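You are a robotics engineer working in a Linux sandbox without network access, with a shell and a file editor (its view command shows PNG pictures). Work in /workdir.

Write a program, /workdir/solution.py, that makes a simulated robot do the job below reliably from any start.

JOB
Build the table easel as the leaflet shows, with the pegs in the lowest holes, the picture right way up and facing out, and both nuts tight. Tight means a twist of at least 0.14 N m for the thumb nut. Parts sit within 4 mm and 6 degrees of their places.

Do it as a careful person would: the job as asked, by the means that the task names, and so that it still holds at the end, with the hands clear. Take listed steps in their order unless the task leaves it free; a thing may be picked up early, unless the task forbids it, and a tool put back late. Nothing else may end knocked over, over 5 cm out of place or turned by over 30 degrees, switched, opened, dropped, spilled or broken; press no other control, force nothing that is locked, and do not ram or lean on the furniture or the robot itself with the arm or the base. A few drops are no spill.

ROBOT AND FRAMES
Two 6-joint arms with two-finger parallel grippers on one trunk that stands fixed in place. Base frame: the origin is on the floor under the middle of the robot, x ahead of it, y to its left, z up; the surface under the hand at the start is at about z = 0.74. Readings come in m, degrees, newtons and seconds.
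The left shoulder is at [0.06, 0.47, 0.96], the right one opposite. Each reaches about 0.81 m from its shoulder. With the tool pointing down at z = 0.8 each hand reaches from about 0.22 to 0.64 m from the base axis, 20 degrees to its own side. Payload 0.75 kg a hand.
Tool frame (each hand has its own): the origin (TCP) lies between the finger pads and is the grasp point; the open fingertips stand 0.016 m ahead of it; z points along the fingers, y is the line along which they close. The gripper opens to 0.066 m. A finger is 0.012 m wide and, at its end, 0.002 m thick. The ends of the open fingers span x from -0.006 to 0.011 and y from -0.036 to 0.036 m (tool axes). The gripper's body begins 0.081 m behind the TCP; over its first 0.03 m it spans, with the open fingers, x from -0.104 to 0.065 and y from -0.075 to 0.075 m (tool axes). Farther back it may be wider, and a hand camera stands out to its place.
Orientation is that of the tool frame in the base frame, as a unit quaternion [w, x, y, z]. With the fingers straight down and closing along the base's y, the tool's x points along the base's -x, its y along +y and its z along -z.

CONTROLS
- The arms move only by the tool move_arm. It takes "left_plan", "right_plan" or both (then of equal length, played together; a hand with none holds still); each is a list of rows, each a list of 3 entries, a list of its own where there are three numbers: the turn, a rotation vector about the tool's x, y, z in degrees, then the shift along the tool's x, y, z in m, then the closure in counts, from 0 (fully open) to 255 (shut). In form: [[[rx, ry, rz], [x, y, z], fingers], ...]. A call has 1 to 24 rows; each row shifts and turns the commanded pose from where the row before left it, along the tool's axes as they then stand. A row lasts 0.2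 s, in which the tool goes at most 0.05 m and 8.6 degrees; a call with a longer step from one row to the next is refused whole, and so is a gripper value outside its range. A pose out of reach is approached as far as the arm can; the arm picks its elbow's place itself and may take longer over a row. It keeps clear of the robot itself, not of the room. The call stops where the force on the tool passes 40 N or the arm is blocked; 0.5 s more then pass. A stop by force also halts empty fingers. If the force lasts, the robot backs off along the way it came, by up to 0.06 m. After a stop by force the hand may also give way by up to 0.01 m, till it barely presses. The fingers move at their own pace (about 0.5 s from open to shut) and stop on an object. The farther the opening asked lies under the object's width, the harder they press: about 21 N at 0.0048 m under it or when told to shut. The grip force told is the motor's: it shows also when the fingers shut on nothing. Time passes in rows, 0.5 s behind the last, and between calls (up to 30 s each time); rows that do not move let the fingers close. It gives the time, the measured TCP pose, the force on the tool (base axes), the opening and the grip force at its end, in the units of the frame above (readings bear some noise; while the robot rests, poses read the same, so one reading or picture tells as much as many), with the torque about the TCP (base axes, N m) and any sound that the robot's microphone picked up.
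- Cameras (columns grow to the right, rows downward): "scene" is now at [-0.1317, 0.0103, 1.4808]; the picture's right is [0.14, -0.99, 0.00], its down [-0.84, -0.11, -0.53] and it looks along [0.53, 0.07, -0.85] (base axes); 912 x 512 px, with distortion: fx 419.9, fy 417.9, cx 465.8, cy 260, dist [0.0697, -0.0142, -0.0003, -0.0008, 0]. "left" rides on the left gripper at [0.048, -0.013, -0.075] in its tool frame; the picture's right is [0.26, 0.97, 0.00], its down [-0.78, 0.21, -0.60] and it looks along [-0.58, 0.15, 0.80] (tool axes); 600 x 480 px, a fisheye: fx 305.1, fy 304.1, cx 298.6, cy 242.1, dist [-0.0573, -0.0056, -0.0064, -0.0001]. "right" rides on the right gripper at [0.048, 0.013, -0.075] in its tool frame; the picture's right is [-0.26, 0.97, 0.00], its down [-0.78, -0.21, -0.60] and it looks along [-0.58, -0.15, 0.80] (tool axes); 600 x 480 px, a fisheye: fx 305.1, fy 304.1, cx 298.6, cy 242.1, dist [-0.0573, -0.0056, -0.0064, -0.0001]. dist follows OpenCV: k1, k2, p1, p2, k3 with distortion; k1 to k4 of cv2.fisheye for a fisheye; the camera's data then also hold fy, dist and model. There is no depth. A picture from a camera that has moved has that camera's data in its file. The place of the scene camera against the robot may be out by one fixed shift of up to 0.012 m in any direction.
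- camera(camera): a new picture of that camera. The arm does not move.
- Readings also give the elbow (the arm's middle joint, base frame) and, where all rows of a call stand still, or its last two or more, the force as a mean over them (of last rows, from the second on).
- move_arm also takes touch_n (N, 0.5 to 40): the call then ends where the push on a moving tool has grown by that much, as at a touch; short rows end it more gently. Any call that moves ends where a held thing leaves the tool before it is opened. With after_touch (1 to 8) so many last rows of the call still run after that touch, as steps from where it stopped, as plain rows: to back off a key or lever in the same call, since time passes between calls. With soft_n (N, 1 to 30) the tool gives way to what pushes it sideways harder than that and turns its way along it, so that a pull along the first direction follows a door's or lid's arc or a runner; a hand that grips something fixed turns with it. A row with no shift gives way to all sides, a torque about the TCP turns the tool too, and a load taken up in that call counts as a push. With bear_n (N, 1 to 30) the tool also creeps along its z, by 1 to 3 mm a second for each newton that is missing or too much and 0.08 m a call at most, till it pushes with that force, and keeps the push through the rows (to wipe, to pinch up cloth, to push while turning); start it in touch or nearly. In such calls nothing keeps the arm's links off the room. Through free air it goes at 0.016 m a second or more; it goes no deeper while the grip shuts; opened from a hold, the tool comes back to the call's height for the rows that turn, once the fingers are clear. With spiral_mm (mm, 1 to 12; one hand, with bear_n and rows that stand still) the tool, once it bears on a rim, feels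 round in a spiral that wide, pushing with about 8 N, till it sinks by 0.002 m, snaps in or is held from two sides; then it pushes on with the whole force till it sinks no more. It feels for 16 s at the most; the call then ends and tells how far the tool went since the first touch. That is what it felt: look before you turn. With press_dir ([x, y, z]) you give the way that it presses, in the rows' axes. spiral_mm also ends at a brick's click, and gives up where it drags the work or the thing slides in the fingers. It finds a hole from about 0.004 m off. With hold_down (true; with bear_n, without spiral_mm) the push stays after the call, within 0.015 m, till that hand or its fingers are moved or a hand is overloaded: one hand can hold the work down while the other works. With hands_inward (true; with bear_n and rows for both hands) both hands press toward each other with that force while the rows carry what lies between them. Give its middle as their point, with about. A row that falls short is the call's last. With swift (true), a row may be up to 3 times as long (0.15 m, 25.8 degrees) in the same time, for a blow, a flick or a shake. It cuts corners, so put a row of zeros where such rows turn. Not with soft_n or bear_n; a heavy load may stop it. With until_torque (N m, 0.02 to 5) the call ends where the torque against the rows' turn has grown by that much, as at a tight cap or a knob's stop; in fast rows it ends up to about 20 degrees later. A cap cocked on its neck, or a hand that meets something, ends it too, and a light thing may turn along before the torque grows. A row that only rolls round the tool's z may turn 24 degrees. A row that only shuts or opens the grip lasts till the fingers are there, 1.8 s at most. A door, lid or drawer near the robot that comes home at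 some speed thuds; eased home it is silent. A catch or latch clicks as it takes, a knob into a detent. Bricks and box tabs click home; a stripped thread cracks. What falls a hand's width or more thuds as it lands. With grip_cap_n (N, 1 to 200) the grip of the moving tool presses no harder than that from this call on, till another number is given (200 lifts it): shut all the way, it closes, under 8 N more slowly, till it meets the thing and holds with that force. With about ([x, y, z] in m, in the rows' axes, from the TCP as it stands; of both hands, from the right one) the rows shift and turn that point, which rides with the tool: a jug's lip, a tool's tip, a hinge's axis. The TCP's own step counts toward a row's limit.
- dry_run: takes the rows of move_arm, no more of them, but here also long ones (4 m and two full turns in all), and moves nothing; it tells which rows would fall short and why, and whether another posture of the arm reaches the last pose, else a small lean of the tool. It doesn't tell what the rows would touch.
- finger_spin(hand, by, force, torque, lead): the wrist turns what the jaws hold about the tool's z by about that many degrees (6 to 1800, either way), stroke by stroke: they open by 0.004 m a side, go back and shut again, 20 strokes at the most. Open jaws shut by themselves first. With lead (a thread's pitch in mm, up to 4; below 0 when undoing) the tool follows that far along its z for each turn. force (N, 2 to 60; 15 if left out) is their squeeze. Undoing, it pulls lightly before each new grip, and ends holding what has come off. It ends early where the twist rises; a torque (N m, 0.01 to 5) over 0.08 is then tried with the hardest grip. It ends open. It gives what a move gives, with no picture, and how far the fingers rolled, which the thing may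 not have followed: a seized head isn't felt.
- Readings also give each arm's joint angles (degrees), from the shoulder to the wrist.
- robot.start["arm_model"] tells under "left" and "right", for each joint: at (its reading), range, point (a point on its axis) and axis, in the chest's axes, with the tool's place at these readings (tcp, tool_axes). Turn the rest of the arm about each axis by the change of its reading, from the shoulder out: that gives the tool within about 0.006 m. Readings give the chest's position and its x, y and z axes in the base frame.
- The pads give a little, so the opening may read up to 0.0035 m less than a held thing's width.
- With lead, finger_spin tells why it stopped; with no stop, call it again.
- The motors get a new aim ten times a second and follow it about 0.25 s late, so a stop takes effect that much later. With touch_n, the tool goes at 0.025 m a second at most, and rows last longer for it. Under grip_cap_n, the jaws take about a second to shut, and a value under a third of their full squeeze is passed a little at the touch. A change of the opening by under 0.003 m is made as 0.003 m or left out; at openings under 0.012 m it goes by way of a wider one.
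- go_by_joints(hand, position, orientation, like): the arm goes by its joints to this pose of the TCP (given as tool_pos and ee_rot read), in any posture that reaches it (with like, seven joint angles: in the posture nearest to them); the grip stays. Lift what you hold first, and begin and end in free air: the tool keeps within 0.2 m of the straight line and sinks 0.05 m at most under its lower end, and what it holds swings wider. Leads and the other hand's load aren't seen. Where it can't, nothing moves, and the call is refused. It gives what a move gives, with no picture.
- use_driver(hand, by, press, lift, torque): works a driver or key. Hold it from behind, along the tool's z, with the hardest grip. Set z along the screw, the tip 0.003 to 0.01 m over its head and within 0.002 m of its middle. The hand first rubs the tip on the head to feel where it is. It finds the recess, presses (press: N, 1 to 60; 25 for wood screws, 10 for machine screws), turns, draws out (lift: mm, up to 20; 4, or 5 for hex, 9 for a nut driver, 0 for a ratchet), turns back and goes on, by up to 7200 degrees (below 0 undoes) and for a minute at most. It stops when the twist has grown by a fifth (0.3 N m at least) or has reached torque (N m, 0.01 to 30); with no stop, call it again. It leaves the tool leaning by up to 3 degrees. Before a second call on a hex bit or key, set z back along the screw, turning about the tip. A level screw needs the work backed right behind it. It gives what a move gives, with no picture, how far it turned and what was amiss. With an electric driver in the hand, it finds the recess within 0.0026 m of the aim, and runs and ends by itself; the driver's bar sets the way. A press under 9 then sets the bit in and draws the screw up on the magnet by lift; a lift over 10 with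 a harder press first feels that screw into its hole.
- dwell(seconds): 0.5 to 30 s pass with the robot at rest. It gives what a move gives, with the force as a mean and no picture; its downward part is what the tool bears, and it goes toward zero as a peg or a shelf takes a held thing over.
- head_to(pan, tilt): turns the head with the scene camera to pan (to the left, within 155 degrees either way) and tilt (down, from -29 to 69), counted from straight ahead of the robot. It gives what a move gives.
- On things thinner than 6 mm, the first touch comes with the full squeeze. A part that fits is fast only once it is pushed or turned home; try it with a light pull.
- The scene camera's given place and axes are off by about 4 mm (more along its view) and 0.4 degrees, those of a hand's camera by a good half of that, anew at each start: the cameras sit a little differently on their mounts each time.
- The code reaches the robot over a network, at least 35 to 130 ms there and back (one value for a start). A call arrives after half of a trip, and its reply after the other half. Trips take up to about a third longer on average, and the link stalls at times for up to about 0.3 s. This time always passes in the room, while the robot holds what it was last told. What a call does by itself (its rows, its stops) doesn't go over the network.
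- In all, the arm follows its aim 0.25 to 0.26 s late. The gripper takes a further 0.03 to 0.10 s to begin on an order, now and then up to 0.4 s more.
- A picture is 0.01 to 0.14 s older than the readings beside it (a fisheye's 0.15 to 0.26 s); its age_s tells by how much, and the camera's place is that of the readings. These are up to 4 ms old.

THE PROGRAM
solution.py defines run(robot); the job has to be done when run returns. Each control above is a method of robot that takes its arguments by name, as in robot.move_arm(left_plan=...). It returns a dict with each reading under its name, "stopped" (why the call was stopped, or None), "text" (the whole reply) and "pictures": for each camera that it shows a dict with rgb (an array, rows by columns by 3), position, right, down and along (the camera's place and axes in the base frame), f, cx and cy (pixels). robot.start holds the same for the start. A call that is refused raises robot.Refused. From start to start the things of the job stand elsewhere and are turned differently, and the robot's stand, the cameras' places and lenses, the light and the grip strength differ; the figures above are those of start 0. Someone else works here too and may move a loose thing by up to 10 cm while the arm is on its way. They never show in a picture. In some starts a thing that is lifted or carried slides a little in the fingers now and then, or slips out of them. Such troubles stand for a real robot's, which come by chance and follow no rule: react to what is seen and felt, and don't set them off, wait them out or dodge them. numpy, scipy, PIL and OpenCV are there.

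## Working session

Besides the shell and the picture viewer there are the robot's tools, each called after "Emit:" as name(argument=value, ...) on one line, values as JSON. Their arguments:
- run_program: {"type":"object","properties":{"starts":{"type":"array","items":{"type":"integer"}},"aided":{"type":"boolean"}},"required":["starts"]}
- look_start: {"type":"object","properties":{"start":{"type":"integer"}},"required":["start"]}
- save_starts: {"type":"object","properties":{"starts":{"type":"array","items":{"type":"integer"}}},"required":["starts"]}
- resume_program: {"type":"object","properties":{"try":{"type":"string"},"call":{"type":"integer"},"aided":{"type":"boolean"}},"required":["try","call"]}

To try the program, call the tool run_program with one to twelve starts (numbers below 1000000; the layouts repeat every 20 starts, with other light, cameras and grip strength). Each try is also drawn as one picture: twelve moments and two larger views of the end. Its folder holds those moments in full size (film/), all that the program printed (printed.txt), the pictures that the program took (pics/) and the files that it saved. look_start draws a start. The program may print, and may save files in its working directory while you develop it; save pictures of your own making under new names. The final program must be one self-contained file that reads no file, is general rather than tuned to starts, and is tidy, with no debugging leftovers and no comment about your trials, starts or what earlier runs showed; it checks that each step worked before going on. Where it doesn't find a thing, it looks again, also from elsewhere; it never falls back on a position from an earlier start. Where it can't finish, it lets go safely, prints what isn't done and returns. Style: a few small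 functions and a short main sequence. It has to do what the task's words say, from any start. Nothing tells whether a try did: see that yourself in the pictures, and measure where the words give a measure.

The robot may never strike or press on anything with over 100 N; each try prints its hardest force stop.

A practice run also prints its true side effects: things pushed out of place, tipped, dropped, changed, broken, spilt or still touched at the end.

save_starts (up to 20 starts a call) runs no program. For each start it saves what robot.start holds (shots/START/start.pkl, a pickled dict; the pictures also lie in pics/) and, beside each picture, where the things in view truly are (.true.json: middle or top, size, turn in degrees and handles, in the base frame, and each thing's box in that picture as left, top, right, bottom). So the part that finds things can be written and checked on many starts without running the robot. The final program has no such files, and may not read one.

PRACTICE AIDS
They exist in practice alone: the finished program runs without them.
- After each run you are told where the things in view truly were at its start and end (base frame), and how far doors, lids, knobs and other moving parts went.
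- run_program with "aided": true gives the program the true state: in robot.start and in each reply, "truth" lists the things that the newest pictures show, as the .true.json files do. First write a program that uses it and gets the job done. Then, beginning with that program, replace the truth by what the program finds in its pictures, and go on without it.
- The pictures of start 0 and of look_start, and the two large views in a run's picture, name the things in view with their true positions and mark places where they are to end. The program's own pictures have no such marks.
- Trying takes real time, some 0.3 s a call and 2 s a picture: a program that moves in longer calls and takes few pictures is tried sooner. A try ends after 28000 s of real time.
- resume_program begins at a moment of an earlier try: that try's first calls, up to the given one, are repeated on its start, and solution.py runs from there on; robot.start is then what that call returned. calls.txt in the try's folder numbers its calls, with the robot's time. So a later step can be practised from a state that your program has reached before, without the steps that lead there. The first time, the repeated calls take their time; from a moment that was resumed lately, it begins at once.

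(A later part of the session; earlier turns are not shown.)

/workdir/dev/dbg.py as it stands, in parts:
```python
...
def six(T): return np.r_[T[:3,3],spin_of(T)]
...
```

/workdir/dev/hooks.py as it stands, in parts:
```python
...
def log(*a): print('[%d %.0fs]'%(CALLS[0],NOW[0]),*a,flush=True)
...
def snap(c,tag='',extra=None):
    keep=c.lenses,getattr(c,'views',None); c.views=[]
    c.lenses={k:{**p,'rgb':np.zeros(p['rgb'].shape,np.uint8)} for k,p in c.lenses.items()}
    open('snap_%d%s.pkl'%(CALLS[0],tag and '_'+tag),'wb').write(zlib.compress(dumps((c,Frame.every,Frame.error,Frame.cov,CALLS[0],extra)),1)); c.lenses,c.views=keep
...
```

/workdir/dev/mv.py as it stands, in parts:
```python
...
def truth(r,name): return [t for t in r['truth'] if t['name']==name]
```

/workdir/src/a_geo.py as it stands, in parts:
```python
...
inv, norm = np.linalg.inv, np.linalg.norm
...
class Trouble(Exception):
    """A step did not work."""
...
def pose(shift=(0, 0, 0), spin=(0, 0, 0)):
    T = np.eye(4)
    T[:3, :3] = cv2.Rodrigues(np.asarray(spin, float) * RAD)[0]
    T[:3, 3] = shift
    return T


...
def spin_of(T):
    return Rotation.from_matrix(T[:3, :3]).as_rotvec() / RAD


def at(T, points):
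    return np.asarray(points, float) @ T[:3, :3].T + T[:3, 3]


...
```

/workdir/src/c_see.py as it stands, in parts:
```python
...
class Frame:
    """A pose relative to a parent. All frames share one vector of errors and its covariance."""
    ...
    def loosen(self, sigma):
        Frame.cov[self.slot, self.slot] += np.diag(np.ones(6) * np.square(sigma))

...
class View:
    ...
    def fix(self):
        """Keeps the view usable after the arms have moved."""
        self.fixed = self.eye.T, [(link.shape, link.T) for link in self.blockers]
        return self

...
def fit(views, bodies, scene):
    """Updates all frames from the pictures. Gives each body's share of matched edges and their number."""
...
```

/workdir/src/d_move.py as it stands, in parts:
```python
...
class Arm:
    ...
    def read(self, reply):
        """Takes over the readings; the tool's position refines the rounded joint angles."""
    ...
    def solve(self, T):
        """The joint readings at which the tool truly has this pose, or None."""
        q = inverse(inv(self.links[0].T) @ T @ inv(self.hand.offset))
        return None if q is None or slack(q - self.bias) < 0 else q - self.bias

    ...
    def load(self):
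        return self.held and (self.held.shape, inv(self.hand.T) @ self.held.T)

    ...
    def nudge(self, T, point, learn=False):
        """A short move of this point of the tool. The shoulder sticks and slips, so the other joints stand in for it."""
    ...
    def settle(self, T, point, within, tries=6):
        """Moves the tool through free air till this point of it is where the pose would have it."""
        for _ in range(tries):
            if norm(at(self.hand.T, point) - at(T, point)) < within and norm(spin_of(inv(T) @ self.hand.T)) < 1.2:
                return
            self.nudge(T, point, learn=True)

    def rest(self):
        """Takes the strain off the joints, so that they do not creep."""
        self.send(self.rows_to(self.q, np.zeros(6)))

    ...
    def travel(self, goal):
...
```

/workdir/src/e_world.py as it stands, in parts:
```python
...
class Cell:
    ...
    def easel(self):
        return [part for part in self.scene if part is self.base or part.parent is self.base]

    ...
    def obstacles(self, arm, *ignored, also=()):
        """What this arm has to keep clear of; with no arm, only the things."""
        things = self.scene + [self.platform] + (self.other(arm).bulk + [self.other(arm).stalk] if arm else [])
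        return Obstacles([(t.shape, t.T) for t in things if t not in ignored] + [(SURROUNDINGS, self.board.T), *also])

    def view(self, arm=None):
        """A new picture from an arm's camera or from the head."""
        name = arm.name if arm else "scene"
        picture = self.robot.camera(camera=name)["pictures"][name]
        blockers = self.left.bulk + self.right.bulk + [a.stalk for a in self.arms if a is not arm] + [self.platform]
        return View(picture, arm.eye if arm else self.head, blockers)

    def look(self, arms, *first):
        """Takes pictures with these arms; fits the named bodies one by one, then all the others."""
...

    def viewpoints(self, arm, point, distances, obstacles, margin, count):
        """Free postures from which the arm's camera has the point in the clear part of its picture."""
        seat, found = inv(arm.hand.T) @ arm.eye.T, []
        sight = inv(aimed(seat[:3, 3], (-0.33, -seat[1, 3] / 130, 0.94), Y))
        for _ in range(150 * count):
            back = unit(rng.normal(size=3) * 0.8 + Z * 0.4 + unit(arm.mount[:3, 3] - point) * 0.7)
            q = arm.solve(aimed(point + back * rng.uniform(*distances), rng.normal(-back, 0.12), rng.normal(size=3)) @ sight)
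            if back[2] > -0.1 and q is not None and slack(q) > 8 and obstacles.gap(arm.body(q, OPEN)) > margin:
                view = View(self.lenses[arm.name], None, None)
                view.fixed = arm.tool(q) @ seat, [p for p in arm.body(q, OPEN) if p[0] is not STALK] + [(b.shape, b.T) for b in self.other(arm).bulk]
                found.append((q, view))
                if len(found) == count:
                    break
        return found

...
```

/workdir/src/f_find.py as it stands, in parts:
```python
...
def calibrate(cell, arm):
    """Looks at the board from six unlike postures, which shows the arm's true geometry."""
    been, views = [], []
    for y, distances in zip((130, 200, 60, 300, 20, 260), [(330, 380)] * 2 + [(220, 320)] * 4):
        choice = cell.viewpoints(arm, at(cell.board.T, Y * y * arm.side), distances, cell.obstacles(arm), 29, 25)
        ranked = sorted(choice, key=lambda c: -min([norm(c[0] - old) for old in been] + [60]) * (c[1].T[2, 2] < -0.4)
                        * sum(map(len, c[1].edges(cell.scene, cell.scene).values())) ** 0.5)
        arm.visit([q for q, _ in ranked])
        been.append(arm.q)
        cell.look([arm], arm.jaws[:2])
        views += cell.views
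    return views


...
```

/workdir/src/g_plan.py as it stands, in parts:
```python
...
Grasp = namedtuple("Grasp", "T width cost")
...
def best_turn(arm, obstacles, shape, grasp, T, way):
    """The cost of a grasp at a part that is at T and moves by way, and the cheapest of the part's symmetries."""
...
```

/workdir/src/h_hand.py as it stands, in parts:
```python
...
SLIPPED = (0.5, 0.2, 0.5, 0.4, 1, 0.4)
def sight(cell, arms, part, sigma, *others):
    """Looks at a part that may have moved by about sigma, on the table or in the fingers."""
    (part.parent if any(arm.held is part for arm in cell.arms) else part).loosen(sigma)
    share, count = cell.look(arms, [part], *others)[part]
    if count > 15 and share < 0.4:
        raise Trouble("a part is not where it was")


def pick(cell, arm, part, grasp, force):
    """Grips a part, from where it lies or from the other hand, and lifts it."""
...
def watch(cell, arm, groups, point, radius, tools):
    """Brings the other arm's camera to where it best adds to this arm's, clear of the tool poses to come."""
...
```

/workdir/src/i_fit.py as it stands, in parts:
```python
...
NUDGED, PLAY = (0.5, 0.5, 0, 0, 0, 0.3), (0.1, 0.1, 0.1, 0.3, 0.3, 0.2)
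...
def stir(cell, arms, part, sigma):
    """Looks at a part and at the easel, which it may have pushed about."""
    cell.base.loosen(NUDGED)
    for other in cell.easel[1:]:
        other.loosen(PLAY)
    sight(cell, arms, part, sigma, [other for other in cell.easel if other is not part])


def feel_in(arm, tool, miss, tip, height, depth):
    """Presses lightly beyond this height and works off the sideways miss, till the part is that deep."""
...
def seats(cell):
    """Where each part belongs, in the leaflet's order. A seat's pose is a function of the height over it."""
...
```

```bash
cd /workdir; cat src/h_hand.py src/i_fit.py; cat dev/build.py dev/hooks.py dev/s4.py dev/lib.py dev/dbg.py dev/p1.py dev/m1.py
```

```text
# ---------------------------------------------------------------- handling

SHIFTED = (1.5, 1.5, 1.5, 2, 2, 2)
SLIPPED = (0.5, 0.2, 0.5, 0.4, 1, 0.4)


def sight(cell, arms, part, sigma, *others):
    """Looks at a part that may have moved by about sigma, on the table or in the fingers."""
    (part.parent if any(arm.held is part for arm in cell.arms) else part).loosen(sigma)
    share, count = cell.look(arms, [part], *others)[part]
    if count > 15 and share < 0.4:
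        raise Trouble("a part is not where it was")


def pick(cell, arm, part, grasp, force):
    """Grips a part, from where it lies or from the other hand, and lifts it."""
    giver = cell.other(arm) if cell.other(arm).held is part else None
    obstacles = cell.obstacles(arm, part)
    way = way_out(obstacles, part)
    opening = max(np.minimum(OPEN, grasp.width + np.arange(8, 22, 2)),
                  key=lambda w: min(obstacles.gap(arm.grasper(part.T @ grasp.T, w)), (w - grasp.width) / 2))
    arm.grip(opening)
    arm.travel(arm.solve(part.T @ grasp.T @ pose(-Z * 35)))
    for back, sigma in ((14, SHIFTED), (0, SLIPPED)):
        sight(cell, [arm, giver] if giver else [arm], part, sigma)
        arm.settle(part.T @ grasp.T @ pose(-Z * back), PAD, 1 + back / 14)
    arm.rest()
    arm.grip(0, force)
    if abs(arm.width + 1.5 - grasp.width) > 4:
        raise Trouble("the fingers missed a part")
    arm.hold(part)
    if giver:
        giver.held = None
        withdraw(giver)
    else:
        arm.slide(pose(way) @ arm.hand.T, 5)
    sight(cell, [arm], part, SHIFTED)


def withdraw(arm, margin=12):
    arm.grip(min(OPEN, arm.width + margin))
    arm.slide(arm.hand.T @ pose(-Z * 35))


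def fetch(cell, part, goal, way, force):
    """Gets the part into a hand that can bring it to its goal, and gives that arm."""
    _, legs, meeting_place = plan(cell, part, goal, way)
    (arm, grasp), (last, last_grasp) = legs[0], legs[-1]
    log('plan',names(cell)[part],_,[(a.name,at(g.T,PAD).round(),g.T[:3,2].round(1)) for a,g in legs])
    cell.park(cell.other(arm))
    pick(cell, arm, part, grasp, force)
    if last is not arm:
        arm.travel(arm.solve(meeting_place @ grasp.T))
        pick(cell, last, part, last_grasp, force)
        cell.park(arm)
    return last


def knowledge(view, body, point, radius, scene):
    """What a view tells about the position of the body's edges near the point, as an information matrix."""
    k = view.edges([body], scene).get(body, np.zeros(0, int))
    k = k[norm(at(body.T, body.shape.points[k]) - point, axis=1) < radius]
    _, normals, slope, _ = view.predict(body, k)
    rows = np.einsum("ni,nij->nj", normals, slope[..., :3])
    return rows.T @ rows * min(1, 30 / (len(k) + 1))


def watch(cell, arm, groups, point, radius, tools):
    """Brings the other arm's camera to where it best adds to this arm's, clear of the tool poses to come."""
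    helper, own = cell.other(arm), View(cell.lenses[arm.name], arm.eye, arm.bulk)
    swept = [p for T in tools if arm.solve(T) is not None for p in arm.body(arm.solve(T), OPEN, arm.load)]
    known = [0.3 * np.eye(3) + sum(knowledge(own, b, point, radius, cell.scene) for b in group) / 2 for group in groups]
    choice = cell.viewpoints(helper, point, (100 + radius / 2, 260 + radius), cell.obstacles(helper, also=swept), 20, 50)
    ranked = sorted(choice, key=lambda c: sum(np.trace(inv(info + sum(knowledge(c[1], b, point, radius, cell.scene) for b in group)))
                                              for info, group in zip(known, groups)))
    helper.grip(OPEN)
    helper.visit([q for q, _ in ranked])


# ---------------------------------------------------------------- putting parts in their places

Seat = namedtuple("Seat", "pose entry partners radius")
NUDGED, PLAY = (0.5, 0.5, 0, 0, 0, 0.3), (0.1, 0.1, 0.1, 0.3, 0.3, 0.2)


def between(cell, height, ahead=0):
    """The pose midway between the uprights at this height over their feet."""
    right, left = (at(upright.T, Z * height) for upright in cell.uprights)
    return aimed((left + right) / 2, sum(upright.T[:3, 2] for upright in cell.uprights), left - right) @ pose(-X * ahead)


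def stir(cell, arms, part, sigma):
    """Looks at a part and at the easel, which it may have pushed about."""
    cell.base.loosen(NUDGED)
    for other in cell.easel[1:]:
        other.loosen(PLAY)
    sight(cell, arms, part, sigma, [other for other in cell.easel if other is not part])


def feel_in(arm, tool, miss, tip, height, depth):
    """Presses lightly beyond this height and works off the sideways miss, till the part is that deep."""
    bias = np.zeros(3)
    for _ in range(3):
        arm.nudge(tool(height, bias), tip)
        log('  felt',miss())
        if miss()[2] < depth:
            return True
        bias[:2] = np.clip(bias[:2] - 0.6 * miss()[:2], -2, 2)
    return False


def insert(cell, arm, part, seat):
    """Brings the held part to its seat and lets go."""
    grasp = Grasp(inv(arm.load[1]), arm.width, 0)
    _, S = best_turn(arm, cell.obstacles(None, part), part.shape, grasp, seat.pose(0), seat.pose(0)[:3, 2] * (seat.entry + 15))
    if S is None:
        raise Trouble("the part is held so that it cannot be put in")
    part.nominal = part.nominal @ inv(S)

    def tool(height, bias=(0, 0, 0)):
        return seat.pose(height) @ pose(bias) @ inv(arm.load[1])

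    def tip():
        return at(arm.load[1], Z * part.shape.corners[:, 2].min())

    def miss():
        height = (inv(seat.pose(0)) @ part.T)[2, 3]
        return (inv(seat.pose(height)) @ part.T)[:3, 3] + Z * height

    arm.travel(arm.solve(tool(seat.entry + 15)))
    watch(cell, arm, ([part], seat.partners), seat.pose(seat.entry)[:3, 3], seat.radius,
          [tool(height) @ pose(-Z * back) for height in (seat.entry, seat.entry / 2, 0) for back in (0, 35)])
    stir(cell, cell.arms, part, SLIPPED)
    for attempt in range(16):
        if attempt % 2 == 0:
            arm.settle(tool(seat.entry + 5), tip(), 2)
            stir(cell, cell.arms, part, SLIPPED)
        arm.settle(tool(seat.entry + 2.5), tip(), 1.2, 4)
        log('near',miss(),Frame.error[arm.clasp.slot])
        if feel_in(arm, tool, miss, tip(), seat.entry - 5, seat.entry - 2.5):
            break
        arm.nudge(tool(seat.entry + 3), tip())
    else:
        raise Trouble("the part does not go in")
    for height in np.linspace(seat.entry, -3, int(seat.entry / 45) + 2)[1:]:
        for _ in range(3):
            done = feel_in(arm, tool, miss, tip(), height, height + 4)
            log('push',height,miss(),cell.robot.last[arm.name+'_contact_force'])
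            stir(cell, cell.arms, part, SLIPPED)
            log('seen',miss(),spin_of(inv(seat.pose(height))@part.T),Frame.error[arm.clasp.slot])
            if miss()[2] < height + 4.5:
                break
    snap(cell,'in')
    T, arm.held = part.T, None
    part.put(cell.base, inv(cell.base.T) @ T, 0.3)
    withdraw(arm, 9)
    stir(cell, cell.arms, part, (1, 1, 1, 1, 1, 1))
    log('final',miss(),spin_of(inv(seat.pose(0))@part.T),'base',six(inv(cell.board.T)@cell.base.T))


def seats(cell):
    """Where each part belongs, in the leaflet's order. A seat's pose is a function of the height over it."""
    def on(parent, T):
        return lambda height: parent.T @ T @ pose(Z * height)

    def across(level, ahead=0):
        return lambda height: between(cell, level + height, ahead)

    ledge = PEG_HOLE + 7.6
    return {
        cell.pot: Seat(on(cell.base, pose((-80, 0, 7.2))), 13.5, [cell.base], 45),
        **{upright: Seat(on(cell.base, BEAM @ pose((0, y, -MORTISE_DEPTH))), MORTISE_DEPTH, [cell.base], 40)
           for upright, y in zip(cell.uprights, (-60, 60))},
        **{peg: Seat(on(upright, pose((-8, 0, PEG_HOLE), -Y * 90)), 25, [upright], 45) for peg, upright in zip(cell.pegs, cell.uprights)},
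        cell.ledge: Seat(across(ledge), STUD_TIP - ledge, cell.uprights, 90),
        cell.canvas: Seat(across(ledge + 16, 18), 9, [cell.ledge], 100),
        cell.clamp: Seat(across(ledge + 16 + 127), STUD_TIP - ledge - 16 - 127, cell.uprights, 90),
        cell.rail: Seat(across(SHOULDER), STUD_TIP - SHOULDER, cell.uprights, 90),
        **{nut: Seat(on(upright, pose(Z * (SHOULDER + 12))), STUD_TIP - SHOULDER - 12, [upright], 30)
           for nut, upright in zip(cell.nuts, cell.uprights)},
    }


def mount(cell, part, seat, force=200):
    goal = seat.pose(0)
    arm = fetch(cell, part, goal, goal[:3, 2] * (seat.entry + 15), force)
    snap(cell,'held')
    insert(cell, arm, part, seat)
"usage: build.py steps.py [snapshot]"
import sys,glob,base64
src=''.join(open(f).read() for f in sorted(glob.glob('/workdir/src/[a-y]_*.py')))
st=base64.b64encode(open(glob.glob(sys.argv[2])[0],'rb').read()).decode() if len(sys.argv)>2 else ''
open('/workdir/solution.py','w').write(src+open('/workdir/dev/dbg.py').read()+open('/workdir/dev/hooks.py').read()+open(sys.argv[1]).read()+'\nSTATE=%r\n'%st)
print(len(st),glob.glob(sys.argv[2]) if st else '')
import io
CALLS=[0]; MOVES=[]; NOW=[0]; CELL=[None]; SHOTS=[0]; QUIET=[False]
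class Spy:
    def __init__(s,robot): s.robot=robot; s.start=robot.start; s.Refused=robot.Refused; s.last=robot.start
    def __getattr__(s,name):
        def call(**kw):
            r=getattr(s.robot,name)(**kw); CALLS[0]+=1; NOW[0]=r.get('t',NOW[0])
            if 'truth' in r and name=='camera': s.truth={**s.__dict__.get('truth',{}),kw['camera']:r['truth']}
            if name!='camera':
                s.last=r
                ex=[x for x in r['text'].split('\n') if not x.startswith(('left_','right_','chest','head','t:','left joints','right joints'))]
                if ex or r['stopped']: log('!!',r['stopped'],ex)
            return r
        return call
def log(*a): print('[%d %.0fs]'%(CALLS[0],NOW[0]),*a,flush=True)
class P(pickle.Pickler):
    def persistent_id(s,o):
        if isinstance(o,Spy): return 'ROBOT'
        if isinstance(o,Shape) or (isinstance(o,type) and o.__module__==Frame.__module__):
            for k,v in globals().items():
                if v is o: return k
                if k in('FINGERS','KNUCKLES') and o in v: return '%s[%d]'%(k,v.index(o))
def dumps(x): f=io.BytesIO(); P(f).dump(x); return f.getvalue()
def loads(b,robot=None):
    class U(pickle.Unpickler):
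        def persistent_load(s,k): return robot if k=='ROBOT' else eval(k,globals())
    return U(io.BytesIO(b)).load()
def snap(c,tag='',extra=None):
    keep=c.lenses,getattr(c,'views',None); c.views=[]
    c.lenses={k:{**p,'rgb':np.zeros(p['rgb'].shape,np.uint8)} for k,p in c.lenses.items()}
    open('snap_%d%s.pkl'%(CALLS[0],tag and '_'+tag),'wb').write(zlib.compress(dumps((c,Frame.every,Frame.error,Frame.cov,CALLS[0],extra)),1)); c.lenses,c.views=keep
def restore(b,robot=None):
    c,Frame.every,Frame.error,Frame.cov,CALLS[0],extra=loads(zlib.decompress(b),robot); CELL[0]=c; c.extra=extra; return c
def bare(v):
    w=View(v.picture,v.eye,v.blockers); w.fixed=v.fixed; return w
def hook():
    global fit
    look0,fit0,drive0=Cell.look,fit,Arm.drive
    def look(c,arms,*first):
        if SAVE: before=dumps((Frame.error,Frame.cov,[f.nominal for f in Frame.every]))
        r=look0(c,arms,*first); n=names(c)
        log('look',[a.name[0] for a in arms],tell(c,{b:v for b,v in r.items() if not first or any(b in g for g in first) or (v[1]>60 and v[0]<.5)}))
        cv2.imwrite('look_%04d.jpg'%CALLS[0],np.hstack([overlay(v,c.scene,c.scene,1.5) for v in c.views]),[cv2.IMWRITE_JPEG_QUALITY,85])
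        return r
    def drive(a,path,learn=False,**kw):
        q0=a.q; drive0(a,path,learn,**kw); MOVES.append((a.name,q0,np.array(path[-3:]),inverse(inv(a.mount)@a.aim),a.q,learn,bool(a.held)))
    Cell.look,Arm.drive=look,drive
SAVE=False
def state(a,T=None,tag=''):
    r=a.cell.robot.last; e='' if T is None else six(inv(T)@a.hand.T)
    log(tag,a.name[0],'err',e,'q',a.q.round(),'F',r[a.name+'_contact_force'],'w %.1f'%a.width)
def run(robot):
    import traceback
    hook(); robot=Spy(robot)
    if STATE: c=restore(base64.b64decode(STATE),robot); c.note(robot.start) if 'left_tool_pos' in robot.start else 0
    else: c=CELL[0]=Cell(robot)
    try: steps(c)
    except Exception: print(traceback.format_exc()[-900:])
    snap(c,'end'); pickle.dump(MOVES,open('moves.pkl','wb'))
def steps(c):
    if not STATE: survey(c); snap(c,'survey')
    for part,seat in list(seats(c).items())[:6]:
        if part.parent is not c.base: mount(c,part,seat,10 if part is c.pot else 200); snap(c,names(c)[part])
import glob,pickle,sys,json,time,os
for f in sorted(glob.glob('/workdir/src/[a-y]_*.py'))+['/workdir/dev/dbg.py','/workdir/dev/hooks.py']: exec(compile(open(f).read(),f,'exec'))
from tools import grid
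def load(p): return restore(open(sorted(glob.glob('/workdir/runs/'+p))[-1],'rb').read())
import pickle, time, base64, zlib
np.set_printoptions(precision=2,suppress=True,linewidth=220)
def reset(): Frame.every,Frame.error,Frame.cov=[],np.zeros(0),np.zeros((0,0))
def overlay(view,bodies,scene,s=2,crop=None):
    im=cv2.resize(np.ascontiguousarray(view.picture['rgb'][:,:,::-1]),None,fx=s,fy=s,interpolation=cv2.INTER_CUBIC)
    for b,k in view.edges(bodies,scene).items():
        px,n,_,_=view.predict(b,k); m,c=view.nearest_edges(px,n,2)
        for u,ok in zip(px,(abs(m)<1)&(c>0)): cv2.circle(im,tuple(int(x) for x in np.round(((u+.5)*s-.5)*4)),3,(255,60,0) if ok else (0,0,255),-1,cv2.LINE_AA,2)
    return im[::-1,::-1] if view.picture.get('model')=='fisheye' else im
def names(c):
    d={c.board:'board',c.base:'base',c.clamp:'clamp',c.canvas:'canvas',c.ledge:'ledge',c.rail:'rail',c.pot:'pot'}
    for k in (0,1):
        d.update({c.uprights[k]:'up%d'%k,c.pegs[k]:'peg%d'%k,c.nuts[k]:'nut%d'%k})
        for a in c.arms: d[a.jaws[k]]=a.name[0]+'f%d'%k
    return d
def tell(c,r): n=names(c); return ' '.join('%s %.2f/%d'%(n[b],*v) for b,v in r.items() if v[1])
def six(T): return np.r_[T[:3,3],spin_of(T)]
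def sigma(f): return np.sqrt(np.diag(Frame.cov)[f.slot])
from lib import *
class R:
    def __init__(s,k): s.start=pickle.load(open('/workdir/shots/%d/start.pkl'%k,'rb'))
def world(xb,yb,pull):
    reset(); c=Cell(R(0)); c.board.put(None,pose((xb,yb,749)),0); c.base.put(c.board,pose(X*(30-pull)),0)
    for p,T in ((c.ledge,pose((-85.7,-265,0))),(c.rail,pose((60,-265,9))),(c.pot,pose((100,380,0))),(c.nuts[0],pose((-120,280,0))),(c.nuts[1],pose((-40,370,0)))):
        p.put(c.board,T,0); c.scene.append(p)
    return c
def seats(c):
    U=lambda y,z=0,x=0: BEAM@pose((x,y,z-MORTISE_DEPTH))
    return [('up0',c.uprights[0],U(-60),50),('up1',c.uprights[1],U(60),50),('pot',c.pot,pose((-80,0,10)),25),
      ('peg0',c.pegs[0],U(-60,PEG_HOLE,-8)@turn(-Y*90),35),('peg1',c.pegs[1],U(60,PEG_HOLE,-8)@turn(-Y*90),35),
      ('ledge',c.ledge,U(0,74.4),210),('canvas',c.canvas,U(0,90.4,-16),30),('clamp',c.clamp,U(0,217.4),72),('rail',c.rail,U(0,SHOULDER),32),
      ('nut0',c.nuts[0],U(-60,SHOULDER+12),20),('nut1',c.nuts[1],U(60,SHOULDER+12),20)]
if __name__=='__main__':
  for xb,yb,pull,rev in eval(sys.argv[1]):
    c=world(xb,yb,pull); print('==',xb,yb,pull)
    if rev: c.ledge.put(c.board,pose((-137,-265,0),Z*180),0); c.rail.put(c.board,pose((24,-285,11),Y*90),0)
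    for n,p,S,run in seats(c):
        T=c.base.T@S; t=time.time()
        try: cost,legs,M=plan(c,p,T,T[:3,2]*run)
        except Trouble as e: cost,legs,M=np.inf,[],None
        print(n,'%.1f'%cost,' '.join('%s %.1f %s z%s x%s'%(a.name[0],g.cost,at(g.T,PAD-Z*4).round(),g.T[:3,2].round(1),g.T[:3,0].round(1)) for a,g in legs),'' if M is None else M[:3,3].round(),'%.0fs'%(time.time()-t),flush=True)
        p.put(c.base,S,0)
from lib import *
M=pickle.load(open(glob.glob('/workdir/runs/%s/moves.pkl'%sys.argv[1])[0],'rb'))
for n,q0,path,aim,q,learn,held in M[-int(sys.argv[2]):]:
    print(n[0],'want',path[-1]-q0,'miss',path[-1]-q,'lead',aim-path[-1],'lag',aim-q,'L' if learn else '')
```

View /workdir/start0/pics/000_scene.png

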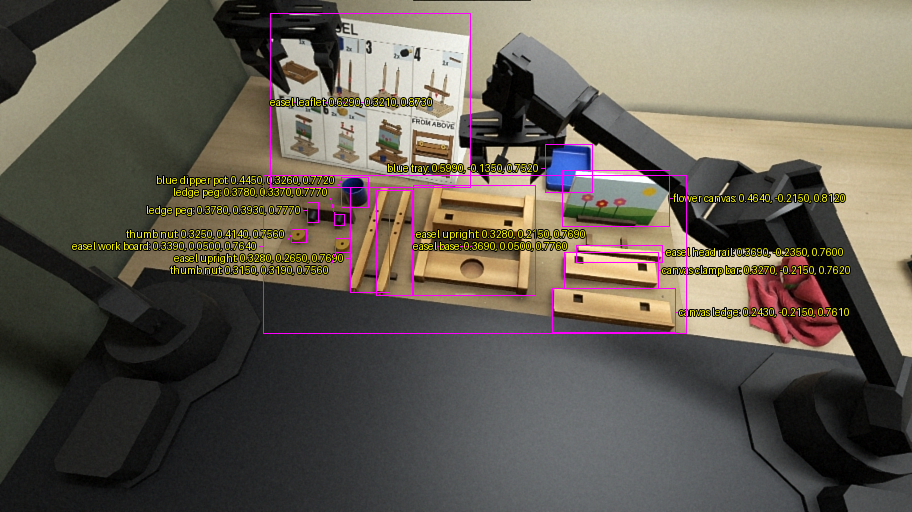

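```bash
cd /workdir; ls runs; grep -n "peg0" runs/015_start5/printed.txt | head -5; sed -n '/plan peg0/,$p' runs/015_start5/printed.txt | cut -c1-220 | head -120
```

```text
002_start1
003_start0
004_start1
005_start1
006_start1
007_start1
008_start1
009_start1
010_start0
010_start3
011_start5
012_start5
013_start5
014_start5
015_start5
10:[57 116s] look ['r'] rf0 0.75/76 rf1 0.79/77 peg0 0.46/65
54:[239 421s] look ['l', 'r'] up1 0.86/537 base 0.91/595 up0 0.97/228 pot 0.84/69 peg0 0.49/98
63:[251 433s] plan peg0 11.443059670421432 [('left', array([-3.,  1.,  8.]), array([-0.7,  0.2, -0.7]))]
64:[260 458s] look ['l'] peg0 0.81/53
65:[263 461s] look ['l'] peg0 0.81/52
[251 433s] plan peg0 11.443059670421432 [('left', array([-3.,  1.,  8.]), array([-0.7,  0.2, -0.7]))]
[260 458s] look ['l'] peg0 0.81/53
[263 461s] look ['l'] peg0 0.81/52
[271 469s] look ['l'] peg0 0.62/52
[281 489s] look ['l', 'r'] peg0 0.74/114 base 0.76/1004 up0 0.93/303 up1 0.90/309 pot 0.86/114
[288 494s] look ['l', 'r'] peg0 0.72/115 base 0.80/1010 up0 0.91/304 up1 0.88/311 pot 0.81/107
[292 498s] near [ 0.27  0.43 27.43] [-0.98 -0.56  0.04 -1.34  2.06  0.35]
[293 499s]   felt [-1.83 -2.03 23.46]
[294 500s]   felt [-1.81 -0.58 23.18]
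[295 501s]   felt [-1.03 -0.42 22.73]
[298 503s] near [-0.62  0.03 27.64] [-0.98 -0.56  0.04 -1.34  2.06  0.35]
[299 504s]   felt [-2.21  0.4  23.43]
[300 505s]   felt [ 0.01 -1.43 22.32]
[301 506s]   felt [-0.6  -4.91  2.34]
[302 507s]   felt [-0.21 -1.92  2.42]
[303 508s]   felt [-0.05 -1.3   1.6 ]
[303 508s] push -3.0 [-0.05 -1.3   1.6 ] [2.9, -9.1, -0.1]
[307 509s] look ['l', 'r'] peg0 0.55/96 base 0.32/971 up0 0.34/284 up1 0.33/160 pot 0.31/89
[307 509s] seen [-0.07 -1.08  2.29] [ 1.82 -2.6   0.45] [-0.81 -0.53 -0.   -1.   -1.38 -0.21]
[308 512s]   felt [ 0.54 -1.43 -0.8 ]
[308 512s] push -3.0 [ 0.54 -1.43 -0.8 ] [-8.7, 11.5, 5.4]
[312 513s] look ['l', 'r'] peg0 0.51/83 base 0.36/981 up0 0.37/292 up1 0.36/130 pot 0.39/84
[312 513s] seen [ 1.21 -0.66 -1.51] [ 1.22 -0.29  1.28] [-0.73 -0.44  0.37 -0.22 -2.66 -1.59]
[318 519s] look ['l', 'r'] peg0 0.71/98 base 0.37/1113 up0 0.44/310 up1 0.29/274 pot 0.35/110
[318 519s] final [ 0.81 -1.13 -1.65] [ 0.89 -2.39  1.48] base [30.65 -0.09  0.16 -0.03 -0.03  0.33]
[318 519s] plan peg1 10.606493681093713 [('left', array([-3.,  0.,  8.]), array([-0.7,  0. , -0.7]))]
[327 542s] look ['l'] peg1 0.80/59
[330 544s] look ['l'] peg1 0.69/59
[337 551s] look ['l'] peg1 0.65/81
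[349 578s] look ['l', 'r'] peg1 0.71/132 base 0.31/1419 up0 0.42/228 up1 0.30/311 peg0 0.69/95 pot 0.15/52
[357 584s] look ['l', 'r'] peg1 0.73/132 base 0.30/1384 up0 0.44/223 up1 0.29/313 peg0 0.77/96 pot 0.30/56
[359 586s] near [ 0.44  0.55 27.07] [ 1.31 -0.12 -0.25 -0.83 -3.06 -0.63]
[360 587s]   felt [-3.    0.79 20.02]
[361 589s]   felt [-3.97 -0.52 -1.29]
[361 589s] push -3.0 [-3.97 -0.52 -1.29] [-10.7, 10.5, 3.5]
[365 590s] look ['l', 'r'] peg1 0.69/64 base 0.26/1294 up0 0.28/221 up1 0.20/288 peg0 0.36/99 pot 0.18/61 canvas 0.34/110
[365 590s] seen [-3.19 -0.88 -0.57] [ 0.4   0.54 -0.43] [ 1.66 -0.16 -0.64 -0.44 -3.32 -0.58]
[371 596s] look ['l', 'r'] peg1 0.35/111 base 0.28/1379 up0 0.32/247 up1 0.14/320 peg0 0.25/99 pot 0.22/72
y", line 1177, in run
    try: steps(c)
         ~~~~~^^^
  File "solution.py", line 1183, in steps
    if part.parent is not c.base: mount(c,part,seat,10 if part is c.pot else 200); snap(c,names(c)[part])
                                  ~~~~~^^^^^^^^^^^^^^^^^^^^^^^^^^^^^^^^^^^^^^^^^^
  File "solution.py", line 1102, in mount
    insert(cell, arm, part, seat)
    ~~~~~~^^^^^^^^^^^^^^^^^^^^^^^
  File "solution.py", line 1071, in insert
    stir(cell, cell.arms, part, (1, 1, 1, 1, 1, 1))
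    ~~~~^^^^^^^^^^^^^^^^^^^^^^^^^^^^^^^^^^^^^^^^^^^
  File "solution.py", line 1011, in stir
    sight(cell, arms, part, sigma, [other for other in cell.easel if other is not part])
    ~~~~~^^^^^^^^^^^^^^^^^^^^^^^^^^^^^^^^^^^^^^^^^^^^^^^^^^^^^^^^^^^^^^^^^^^^^^^^^^^^^^^
  File "solution.py", line 926, in sight
    raise Trouble("a part is not where it was")
<run_path>.Trouble: a part is not where it was
```

```bash
cd /workdir; ls runs/015_start5 | tr '\n' ' '; ls v pics | head -50; cat shots/5/pics/000_scene.true.json | head -c 5000
```

```text
calls.txt film film.png look_0013.jpg look_0017.jpg look_0021.jpg look_0026.jpg look_0032.jpg look_0036.jpg look_0043.jpg look_0048.jpg look_0052.jpg look_0057.jpg look_0062.jpg look_0067.jpg look_0075.jpg look_0080.jpg look_0089.jpg look_0100.jpg look_0107.jpg look_0117.jpg look_0123.jpg look_0131.jpg look_0135.jpg look_0145.jpg look_0156.jpg look_0163.jpg look_0171.jpg look_0184.jpg look_0191.jpg look_0197.jpg look_0203.jpg look_0212.jpg look_0215.jpg look_0223.jpg look_0234.jpg look_0239.jpg look_0245.jpg look_0251.jpg look_0260.jpg look_0263.jpg look_0271.jpg look_0281.jpg look_0288.jpg look_0307.jpg look_0312.jpg look_0318.jpg look_0327.jpg look_0330.jpg look_0337.jpg look_0349.jpg look_0357.jpg look_0365.jpg look_0371.jpg moves.pkl pics printed.txt snap_117_in.pkl snap_123_pot.pkl snap_173_held.pkl snap_197_in.pkl snap_203_up0.pkl snap_223_held.pkl snap_245_in.pkl snap_251_up1.pkl snap_271_held.pkl snap_312_in.pkl snap_318_peg0.pkl snap_337_held.pkl snap_365_in.pkl snap_371_end.pkl snap_70_survey.pkl snap_89_held.pkl solution.py pics:

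v:
010_start0.png
010_start3.png
a.png
all0.png
all1.png
b.png
c.png
{"time_s": 0.0, "things": [{"name": "easel upright", "centre": [0.478, 0.115, 0.769], "size": [0.016, 0.016, 0.272], "yaw": -90.0, "tilt": 90, "foot_top_z": [0.761, 0.777], "box": [420, 253, 433, 328]}, {"name": "ledge peg", "centre": [0.528, 0.293, 0.777], "size": [0.016, 0.016, 0.043], "yaw": -90.0, "tilt": 94, "foot_top_z": [0.767, 0.786], "box": [363, 272, 370, 280]}, {"name": "easel upright", "centre": [0.478, 0.165, 0.769], "size": [0.016, 0.016, 0.272], "yaw": -90.0, "tilt": 90, "foot_top_z": [0.761, 0.777], "box": [401, 253, 417, 328]}, {"name": "ledge peg", "centre": [0.528, 0.237, 0.777], "size": [0.016, 0.016, 0.043], "yaw": -90.0, "tilt": 94, "foot_top_z": [0.767, 0.786], "box": [383, 272, 389, 280]}, {"name": "canvas ledge", "centre": [0.393, -0.315, 0.761], "size": [0.21, 0.053, 0.025], "yaw": -90.0, "tilt": 0, "foot_top_z": [0.749, 0.774], "box": [541, 304, 627, 324]}, {"name": "flower canvas", "centre": [0.614, -0.315, 0.812], "size": [0.178, 0.015, 0.127], "yaw": -90.0, "tilt": 0, "foot_top_z": [0.749, 0.876], "box": [539, 227, 605, 260]}, {"name": "canvas clamp bar", "centre": [0.477, -0.315, 0.762], "size": [0.17, 0.049, 0.02], "yaw": -90.0, "tilt": 0, "foot_top_z": [0.752, 0.772], "box": [544, 280, 609, 297]}, {"name": "easel head rail", "centre": [0.549, -0.315, 0.764], "size": [0.16, 0.022, 0.012], "yaw": -90.0, "tilt": 0, "foot_top_z": [0.758, 0.77], "box": [543, 266, 598, 274]}, {"name": "blue dipper pot", "centre": [0.563, 0.367, 0.768], "size": [0.047, 0.046, 0.046], "yaw": 116.0, "tilt": 16, "foot_top_z": [0.737, 0.799], "box": [334, 256, 356, 277]}, {"name": "thumb nut", "centre": [0.361, 0.212, 0.756], "size": [0.028, 0.028, 0.015], "yaw": 100.0, "tilt": 0, "foot_top_z": [0.749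, 0.764], "box": [381, 318, 392, 330]}, {"name": "thumb nut", "centre": [0.472, 0.294, 0.756], "size": [0.028, 0.028, 0.015], "yaw": -156.0, "tilt": 0, "foot_top_z": [0.749, 0.764], "box": [359, 287, 370, 296]}, {"name": "easel base", "centre": [0.519, -0.05, 0.776], "size": [0.22, 0.23, 0.054], "yaw": -90.0, "tilt": 0, "foot_top_z": [0.749, 0.803], "box": [444, 248, 525, 312]}, {"name": "easel work board", "centre": [0.489, -0.05, 0.764], "size": [0.8, 0.32, 0.049], "yaw": -90.0, "tilt": 0, "foot_top_z": [0.74, 0.789], "box": [331, 251, 641, 339]}]}
```

View /workdir/runs/015_start5/look_0288.jpg

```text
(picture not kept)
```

View /workdir/runs/015_start5/look_0312.jpg

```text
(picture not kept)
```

```bash
cd /workdir; python - <<'E'
import re
p='src/c_see.py'; s=open(p).read()
s=s.rstrip('\n')+'''


def refit(views, bodies, scene, doubts):
    """Fits bodies whose frames may have moved by these sigmas, or by some times more. Gives their matched share."""
    start, results = (Frame.error.copy(), Frame.cov.copy()), []
    for scale in (1, 3, 8):
        Frame.error, Frame.cov = map(np.copy, start)
        for frame, sigma in doubts:
            frame.loosen(np.multiply(sigma, scale))
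        shares, counts = np.transpose(list(fit(views, bodies, scene).values()))
        share = (shares @ counts + 6) / (counts.sum() + 10)
        results.append((share - 0.04 * len(results), share, Frame.error, Frame.cov))
        if share > 0.72 or not doubts:
            break
    _, share, Frame.error, Frame.cov = max(results, key=lambda result: result[0])
    return share


'''
open(p,'w').write(s)

p='src/e_world.py'; s=open(p).read()
a=s.index('    def look('); b=s.index('    def viewpoints')
s=s[:a]+'''    def look(self, arms, *groups):
        """Takes pictures with these arms; fits these (bodies, doubts) in turn, then all the other things."""
        for arm in arms:
            arm.rest()
        views = [self.view(arm) for arm in arms]
        shares = [refit(views, bodies, self.scene, doubts) for bodies, doubts in groups]
        fit(views, [b for b in self.scene if not any(b in bodies for bodies, _ in groups)], self.scene)
        self.views = [view.fix() for view in views]
        return shares

'''+s[b:]
open(p,'w').write(s)

p='src/f_find.py'; s=open(p).read()
s=s.replace("cell.look([arm], arm.jaws[:2])","cell.look([arm], (arm.jaws[:2], []))")
open(p,'w').write(s)

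p='src/h_hand.py'; s=open(p).read()
a=s.index('def sight('); b=s.index('def pick(')
s=s[:a]+'''def sight(cell, arms, part, sigma, *others):
    """Looks at a part that may have moved by about sigma, on the table or in the fingers."""
    frame = part.parent if any(arm.held is part for arm in cell.arms) else part
    if min(cell.look(arms, *others, ([part], [(frame, sigma)]))) < 0.45:
        raise Trouble("a part is not where it was")


'''+s[b:]
open(p,'w').write(s)

p='src/i_fit.py'; s=open(p).read()
a=s.index('def stir('); b=s.index('def feel_in(')
s=s[:a]+'''def stir(cell, arms, part, sigma):
    """Looks at a part and at the easel, which it may have pushed about."""
    fitted = [other for other in cell.easel[1:] if other is not part]
    sight(cell, arms, part, sigma, ([cell.base], [(cell.base, NUDGED)]), *[(fitted, [(other, PLAY) for other in fitted])] * bool(fitted))


'''+s[b:]
s=s.replace("NUDGED, PLAY = (0.5, 0.5, 0, 0, 0, 0.3)","NUDGED, PLAY = (1, 1, 0, 0, 0, 0.5)")
open(p,'w').write(s)

p='dev/hooks.py'; s=open(p).read()
a=s.index("        log('look'"); b=s.index("        cv2.imwrite('look_")
s=s[:a]+"        log('look',[a.name[0] for a in arms],' '.join('%s %.2f'%('+'.join(n[b] for b in g[0]) if len(g[0])<3 else 'easel',v) for g,v in zip(first,r)))\n"+s[b:]
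open(p,'w').write(s)
E
cat > dev/s6.py <<'E'
def tr(c):
    t=c.robot.truth['right']
    return [(x['name'][-4:],(np.array(x['centre'])*1000).round().astype(int).tolist(),x['yaw'],x['tilt']) for x in (t['things'] if isinstance(t,dict) else t) if x['name'] in('ledge peg','easel base') and x['centre'][1]<.1]
def steps(cell):
    arm,part=cell.left,cell.pegs[0]; seat=seats(cell)[part]
    grasp = Grasp(inv(arm.load[1]), arm.width, 0)
    _, S = best_turn(arm, cell.obstacles(None, part), part.shape, grasp, seat.pose(0), seat.pose(0)[:3, 2] * (seat.entry + 15))
    part.nominal = part.nominal @ inv(S)
    def tool(height, bias=(0, 0, 0)): return seat.pose(height) @ pose(bias) @ inv(arm.load[1])
    def tip(): return at(arm.load[1], Z * part.shape.corners[:, 2].min())
    def miss():
        T=inv(seat.pose(0)) @ part.T; h=T[2,3]
        return np.r_[at(T,-Z*min(25,h))[:2],h,spin_of(T)[:2]]
    def see(tag):
        f=miss(); stir(cell,cell.arms,part,SLIPPED); log(tag,'fk',f,'seen',miss(),'base',six(inv(cell.board.T)@cell.base.T)[[0,1,5]],cell.robot.last['left_contact_force'],tr(cell))
    arm.travel(arm.solve(tool(seat.entry + 15)))
    watch(cell, arm, ([part], seat.partners), seat.pose(seat.entry)[:3, 3], seat.radius,
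          [tool(height) @ pose(-Z * back) for height in (seat.entry, seat.entry / 2, 0) for back in (0, 35)])
    see('far')
    arm.settle(tool(30),tip(),2); see('near')
    for k in range(8):
        arm.settle(tool(27.5),tip(),1,6); log('at',miss())
        arm.nudge(tool(21),tip()); see('push')
        if miss()[2]<23: break
    snap(cell,'entered')
    for k in range(9):
        arm.nudge(tool(miss()[2]-4),tip()); see('on')
        if miss()[2]<1: break
E
cd dev; python build.py s6.py '../runs/015_start5/snap_271_held.pkl'
```

```text
399128 ['../runs/015_start5/snap_271_held.pkl']
```

Emit:
resume_program(try="015_start5", call=271, aided=true)

```text
start 5: the program ran to its end; ended at 567 s after 99 calls; force stops 0; side effects: easel peg1 is still touched; easel upright1 is still touched; picture: runs/016_start5/film.png
truly, at the start (base frame, m): easel upright middle [0.478, 0.115, 0.769], turned -90.0 degrees; ledge peg middle [0.528, 0.293, 0.777], turned -90.0 degrees; easel upright middle [0.478, 0.165, 0.769], turned -90.0 degrees; ledge peg middle [0.528, 0.237, 0.777], turned -90.0 degrees; canvas ledge middle [0.393, -0.315, 0.761], turned -90.0 degrees; flower canvas middle [0.614, -0.315, 0.812], turned -90.0 degrees; canvas clamp bar middle [0.477, -0.315, 0.762], turned -90.0 degrees; easel head rail middle [0.549, -0.315, 0.764], turned -90.0 degrees; blue dipper pot middle [0.563, 0.367, 0.768], turned 116.0 degrees; thumb nut middle [0.361, 0.212, 0.756], turned 100.0 degrees; thumb nut middle [0.472, 0.294, 0.756], turned -156.0 degrees; easel base middle [0.519, -0.05, 0.776], turned -90.0 degrees; easel work board middle [0.489, -0.05, 0.764], turned -90.0 degrees
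truly, at the end (base frame, m): easel upright middle [0.595, -0.098, 0.898], turned -107.0 degrees; ledge peg middle [0.528, 0.292, 0.776], turned -86.0 degrees; easel upright middle [0.63, 0.018, 0.898], turned 73.0 degrees; ledge peg middle [0.549, -0.086, 0.836], turned -93.0 degrees; canvas ledge middle [0.394, -0.315, 0.761], turned -90.0 degrees; flower canvas middle [0.614, -0.315, 0.812], turned -90.0 degrees; canvas clamp bar middle [0.478, -0.315, 0.762], turned -90.0 degrees; easel head rail middle [0.549, -0.315, 0.764], turned -90.0 degrees; blue dipper pot middle [0.505, -0.009, 0.78], turned 83.0 degrees; thumb nut middle [0.361, 0.212, 0.756], turned 100.0 degrees; thumb nut middle [0.472, 0.294, 0.756], turned -156.0 degrees; easel base middle [0.581, -0.032, 0.776], turned -107.0 degrees; easel work board middle [0.489, -0.05, 0.764], turned -90.0 degrees; blue tray middle [0.749, -0.235, 0.752], turned -90.0 degrees; easel leaflet middle [0.837, 0.133, 0.873], turned -101.0 degrees
 at [-0.28 -0.9  28.65 -0.4   0.17]
[333 534s] look ['l', 'r'] base 0.86 easel 0.87 peg0 0.62
[333 534s] push fk [-3.16  2.04 19.72 -0.09  0.14] seen [-4.3  -1.57 25.12  3.39  0.29] base [40.19  6.38 -3.25] [2.0, -3.2, -1.6] [(' peg', [516, -107, 830], -74.0, 82), ('base', [529, -45, 776], -93.0, 0)]
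[337 539s] at [-0.23  0.17 27.63 -0.18  0.11]
[342 541s] look ['l', 'r'] base 0.86 easel 0.85 peg0 0.61
[342 541s] push fk [-2.54  1.04 20.18  0.09 -0.02] seen [-3.42 -0.82 25.49  3.11 -0.27] base [49.32  9.5  -5.95] [4.6, -4.8, -0.5] [(' peg', [522, -103, 831], -78.0, 82), ('base', [538, -42, 776], -96.0, 0)]
[345 546s] at [-0.26  0.29 27.72 -0.22  0.72]
[350 548s] look ['l', 'r'] base 0.90 easel 0.86 peg0 0.61
[350 548s] push fk [ 0.19  1.61 20.35 -0.15 -0.34] seen [-3.29 -2.7  25.36  2.7  -0.2 ] base [58.89 13.78 -9.28] [7.2, -8.3, -2.0] [(' peg', [528, -99, 831], -82.0, 82), ('base', [548, -38, 776], -99.0, 0)]
[355 553s] look ['l', 'r'] base 0.88 easel 0.90 peg0 0.64
[355 553s] on fk [-0.77  0.65 21.39 -0.33 -0.51] seen [-3.5  -3.57 25.59  1.91 -0.63] base [ 66.86  17.05 -12.24] [9.1, -8.3, -1.0] [(' peg', [532, -95, 830], -86.0, 83), ('base', [556, -34, 776], -102.0, 0)]
[360 558s] look ['l', 'r'] base 0.88 easel 0.85 peg0 0.64
[360 558s] on fk [-1.07  1.24 21.34 -0.11 -0.6 ] seen [-3.48 -2.27 24.45  2.98 -0.58] base [ 74.53  20.89 -15.14] [7.2, -6.3, -1.3] [(' peg', [538, -89, 830], -87.0, 82), ('base', [563, -31, 776], -105.0, 0)]
[365 563s] look ['l', 'r'] base 0.88 easel 0.79 peg0 0.71
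[365 563s] on fk [ 2.36 -0.26 20.26 -0.26 -0.66] seen [ 0.45 -3.6  26.91  1.32 -0.75] base [ 84.01  21.82 -17.14] [8.2, -8.6, -0.7] [(' peg', [544, -87, 834], -91.0, 82), ('base', [573, -29, 776], -107.0, 0)]
[370 567s] look ['l', 'r'] base 0.84 easel 0.85 peg0 0.69
[370 567s] on fk [ 2.82 -1.85 22.56 -0.63 -0.87] seen [ 1.38 -1.67 31.53 -0.62 -1.05] base [ 92.56  19.59 -16.85] [-11.9, 7.7, -1.2] [(' peg', [549, -86, 836], -93.0, 82), ('base', [581, -32, 776], -107.0, 0)]
Traceback (most recent call last):
  File "solution.py", line 1190, in run
    try: steps(c)
         ~~~~~^^^
  File "solution.py", line 1219, in steps
    arm.nudge(tool(miss()[2]-4),tip()); see('on')
    ~~~~~~~~~^^^^^^^^^^^^^^^^^^^^^^^^^
  File "solution.py", line 573, in nudge
    return self.slide(T, learn=learn)
           ~~~~~~~~~~^^^^^^^^^^^^^^^^
  File "solution.py", line 566, in slide
    raise Trouble(f"the {self.name} arm does not reach")
<run_path>.Trouble: the left arm does not reach
```

```bash
cd /workdir; grep -v look runs/016_start5/printed.txt | cut -c1-200 | head -30; ls runs/016_start5/pics | head -40 | tr '\n' ' '
```

```text
[282 491s] far fk [ 4.56 -1.38 40.69 -0.04 -0.32] seen [ 2.31 -1.56 40.99 -1.09  2.55] base [30.09  0.5  -0.02] [2.1, -2.2, -1.5] [(' peg', [496, -112, 839], -70.0, 79), ('base', [519, -50, 776], -90.
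[289 497s] near fk [-0.99  0.99 30.2   0.95 -0.19] seen [-1.29  1.37 29.7   1.42  0.25] base [30.07  0.77 -0.03] [4.6, -6.5, -0.6] [(' peg', [506, -110, 833], -72.0, 82), ('base', [519, -50, 776], -90
[290 500s] at [ 0.41  0.3  27.91  0.56 -0.17]
[295 502s] push fk [-1.57 -1.08 23.6  -0.03  0.09] seen [-0.87  0.6  23.55  3.12 -1.95] base [30.15  1.05  0.01] [1.4, -2.3, -1.2] [(' peg', [512, -112, 832], -76.0, 84), ('base', [519, -50, 776], -90
[297 506s] at [-0.21  0.68 27.1   0.16  0.27]
[302 508s] push fk [-2.72 -2.36 24.37 -0.26  0.42] seen [-1.24 -1.92 24.66  2.07 -2.89] base [30.22  1.25  0.01] [1.5, -5.9, -0.3] [(' peg', [511, -113, 831], -79.0, 85), ('base', [519, -50, 776], -90
[304 511s] at [-0.08  0.01 27.88 -0.24  0.04]
[309 514s] push fk [-1.94 -1.35 23.21 -0.12  0.12] seen [-0.96  0.23 23.39  2.03 -0.79] base [30.47  1.08  0.03] [1.5, -4.2, -1.4] [(' peg', [512, -111, 832], -75.0, 83), ('base', [519, -50, 776], -90
[311 517s] at [ 0.84  0.27 27.96 -0.05  0.02]
[316 520s] push fk [-2.78 -1.45 23.01 -0.09  0.27] seen [-0.56 -1.1  24.    2.04 -3.46] base [30.51  1.24  0.06] [-3.6, 3.8, 0.0] [(' peg', [512, -112, 832], -78.0, 85), ('base', [520, -50, 776], -90.
[317 522s] at [ 0.15  0.26 26.73  0.03 -0.22]
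[322 525s] push fk [-2.47 -2.34 23.84 -0.21  0.18] seen [-1.18 -0.32 23.84  3.35 -2.76] base [30.62  1.27  0.14] [1.8, -1.0, 0.1] [(' peg', [512, -112, 832], -77.0, 85), ('base', [520, -50, 776], -90.
[328 531s] at [-0.28 -0.9  28.65 -0.4   0.17]
[333 534s] push fk [-3.16  2.04 19.72 -0.09  0.14] seen [-4.3  -1.57 25.12  3.39  0.29] base [40.19  6.38 -3.25] [2.0, -3.2, -1.6] [(' peg', [516, -107, 830], -74.0, 82), ('base', [529, -45, 776], -93
[337 539s] at [-0.23  0.17 27.63 -0.18  0.11]
[342 541s] push fk [-2.54  1.04 20.18  0.09 -0.02] seen [-3.42 -0.82 25.49  3.11 -0.27] base [49.32  9.5  -5.95] [4.6, -4.8, -0.5] [(' peg', [522, -103, 831], -78.0, 82), ('base', [538, -42, 776], -96
[345 546s] at [-0.26  0.29 27.72 -0.22  0.72]
[350 548s] push fk [ 0.19  1.61 20.35 -0.15 -0.34] seen [-3.29 -2.7  25.36  2.7  -0.2 ] base [58.89 13.78 -9.28] [7.2, -8.3, -2.0] [(' peg', [528, -99, 831], -82.0, 82), ('base', [548, -38, 776], -99.
[355 553s] on fk [-0.77  0.65 21.39 -0.33 -0.51] seen [-3.5  -3.57 25.59  1.91 -0.63] base [ 66.86  17.05 -12.24] [9.1, -8.3, -1.0] [(' peg', [532, -95, 830], -86.0, 83), ('base', [556, -34, 776], -10
[360 558s] on fk [-1.07  1.24 21.34 -0.11 -0.6 ] seen [-3.48 -2.27 24.45  2.98 -0.58] base [ 74.53  20.89 -15.14] [7.2, -6.3, -1.3] [(' peg', [538, -89, 830], -87.0, 82), ('base', [563, -31, 776], -10
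[365 563s] on fk [ 2.36 -0.26 20.26 -0.26 -0.66] seen [ 0.45 -3.6  26.91  1.32 -0.75] base [ 84.01  21.82 -17.14] [8.2, -8.6, -0.7] [(' peg', [544, -87, 834], -91.0, 82), ('base', [573, -29, 776], -10
[370 567s] on fk [ 2.82 -1.85 22.56 -0.63 -0.87] seen [ 1.38 -1.67 31.53 -0.62 -1.05] base [ 92.56  19.59 -16.85] [-11.9, 7.7, -1.2] [(' peg', [549, -86, 836], -93.0, 82), ('base', [581, -32, 776], -1
Traceback (most recent call last):
  File "solution.py", line 1190, in run
    try: steps(c)
         ~~~~~^^^
  File "solution.py", line 1219, in steps
    arm.nudge(tool(miss()[2]-4),tip()); see('on')
    ~~~~~~~~~^^^^^^^^^^^^^^^^^^^^^^^^^
  File "solution.py", line 573, in nudge
307_left.json 307_left.png 318_left.json 318_left.png 319_right.json 319_right.png 325_left.json 325_left.png 326_right.json 326_right.png 331_left.json 331_left.png 332_right.json 332_right.png 338_left.json 338_left.png 339_right.json 339_right.png 345_left.json 345_left.png 346_right.json 346_right.png 353_left.json 353_left.png 354_right.json 354_right.png 359_left.json 359_left.png 360_right.json 360_right.png 370_left.json 370_left.png 371_right.json 371_right.png 379_left.json 379_left.png 380_right.json 380_right.png 388_left.json 388_left.png 
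```

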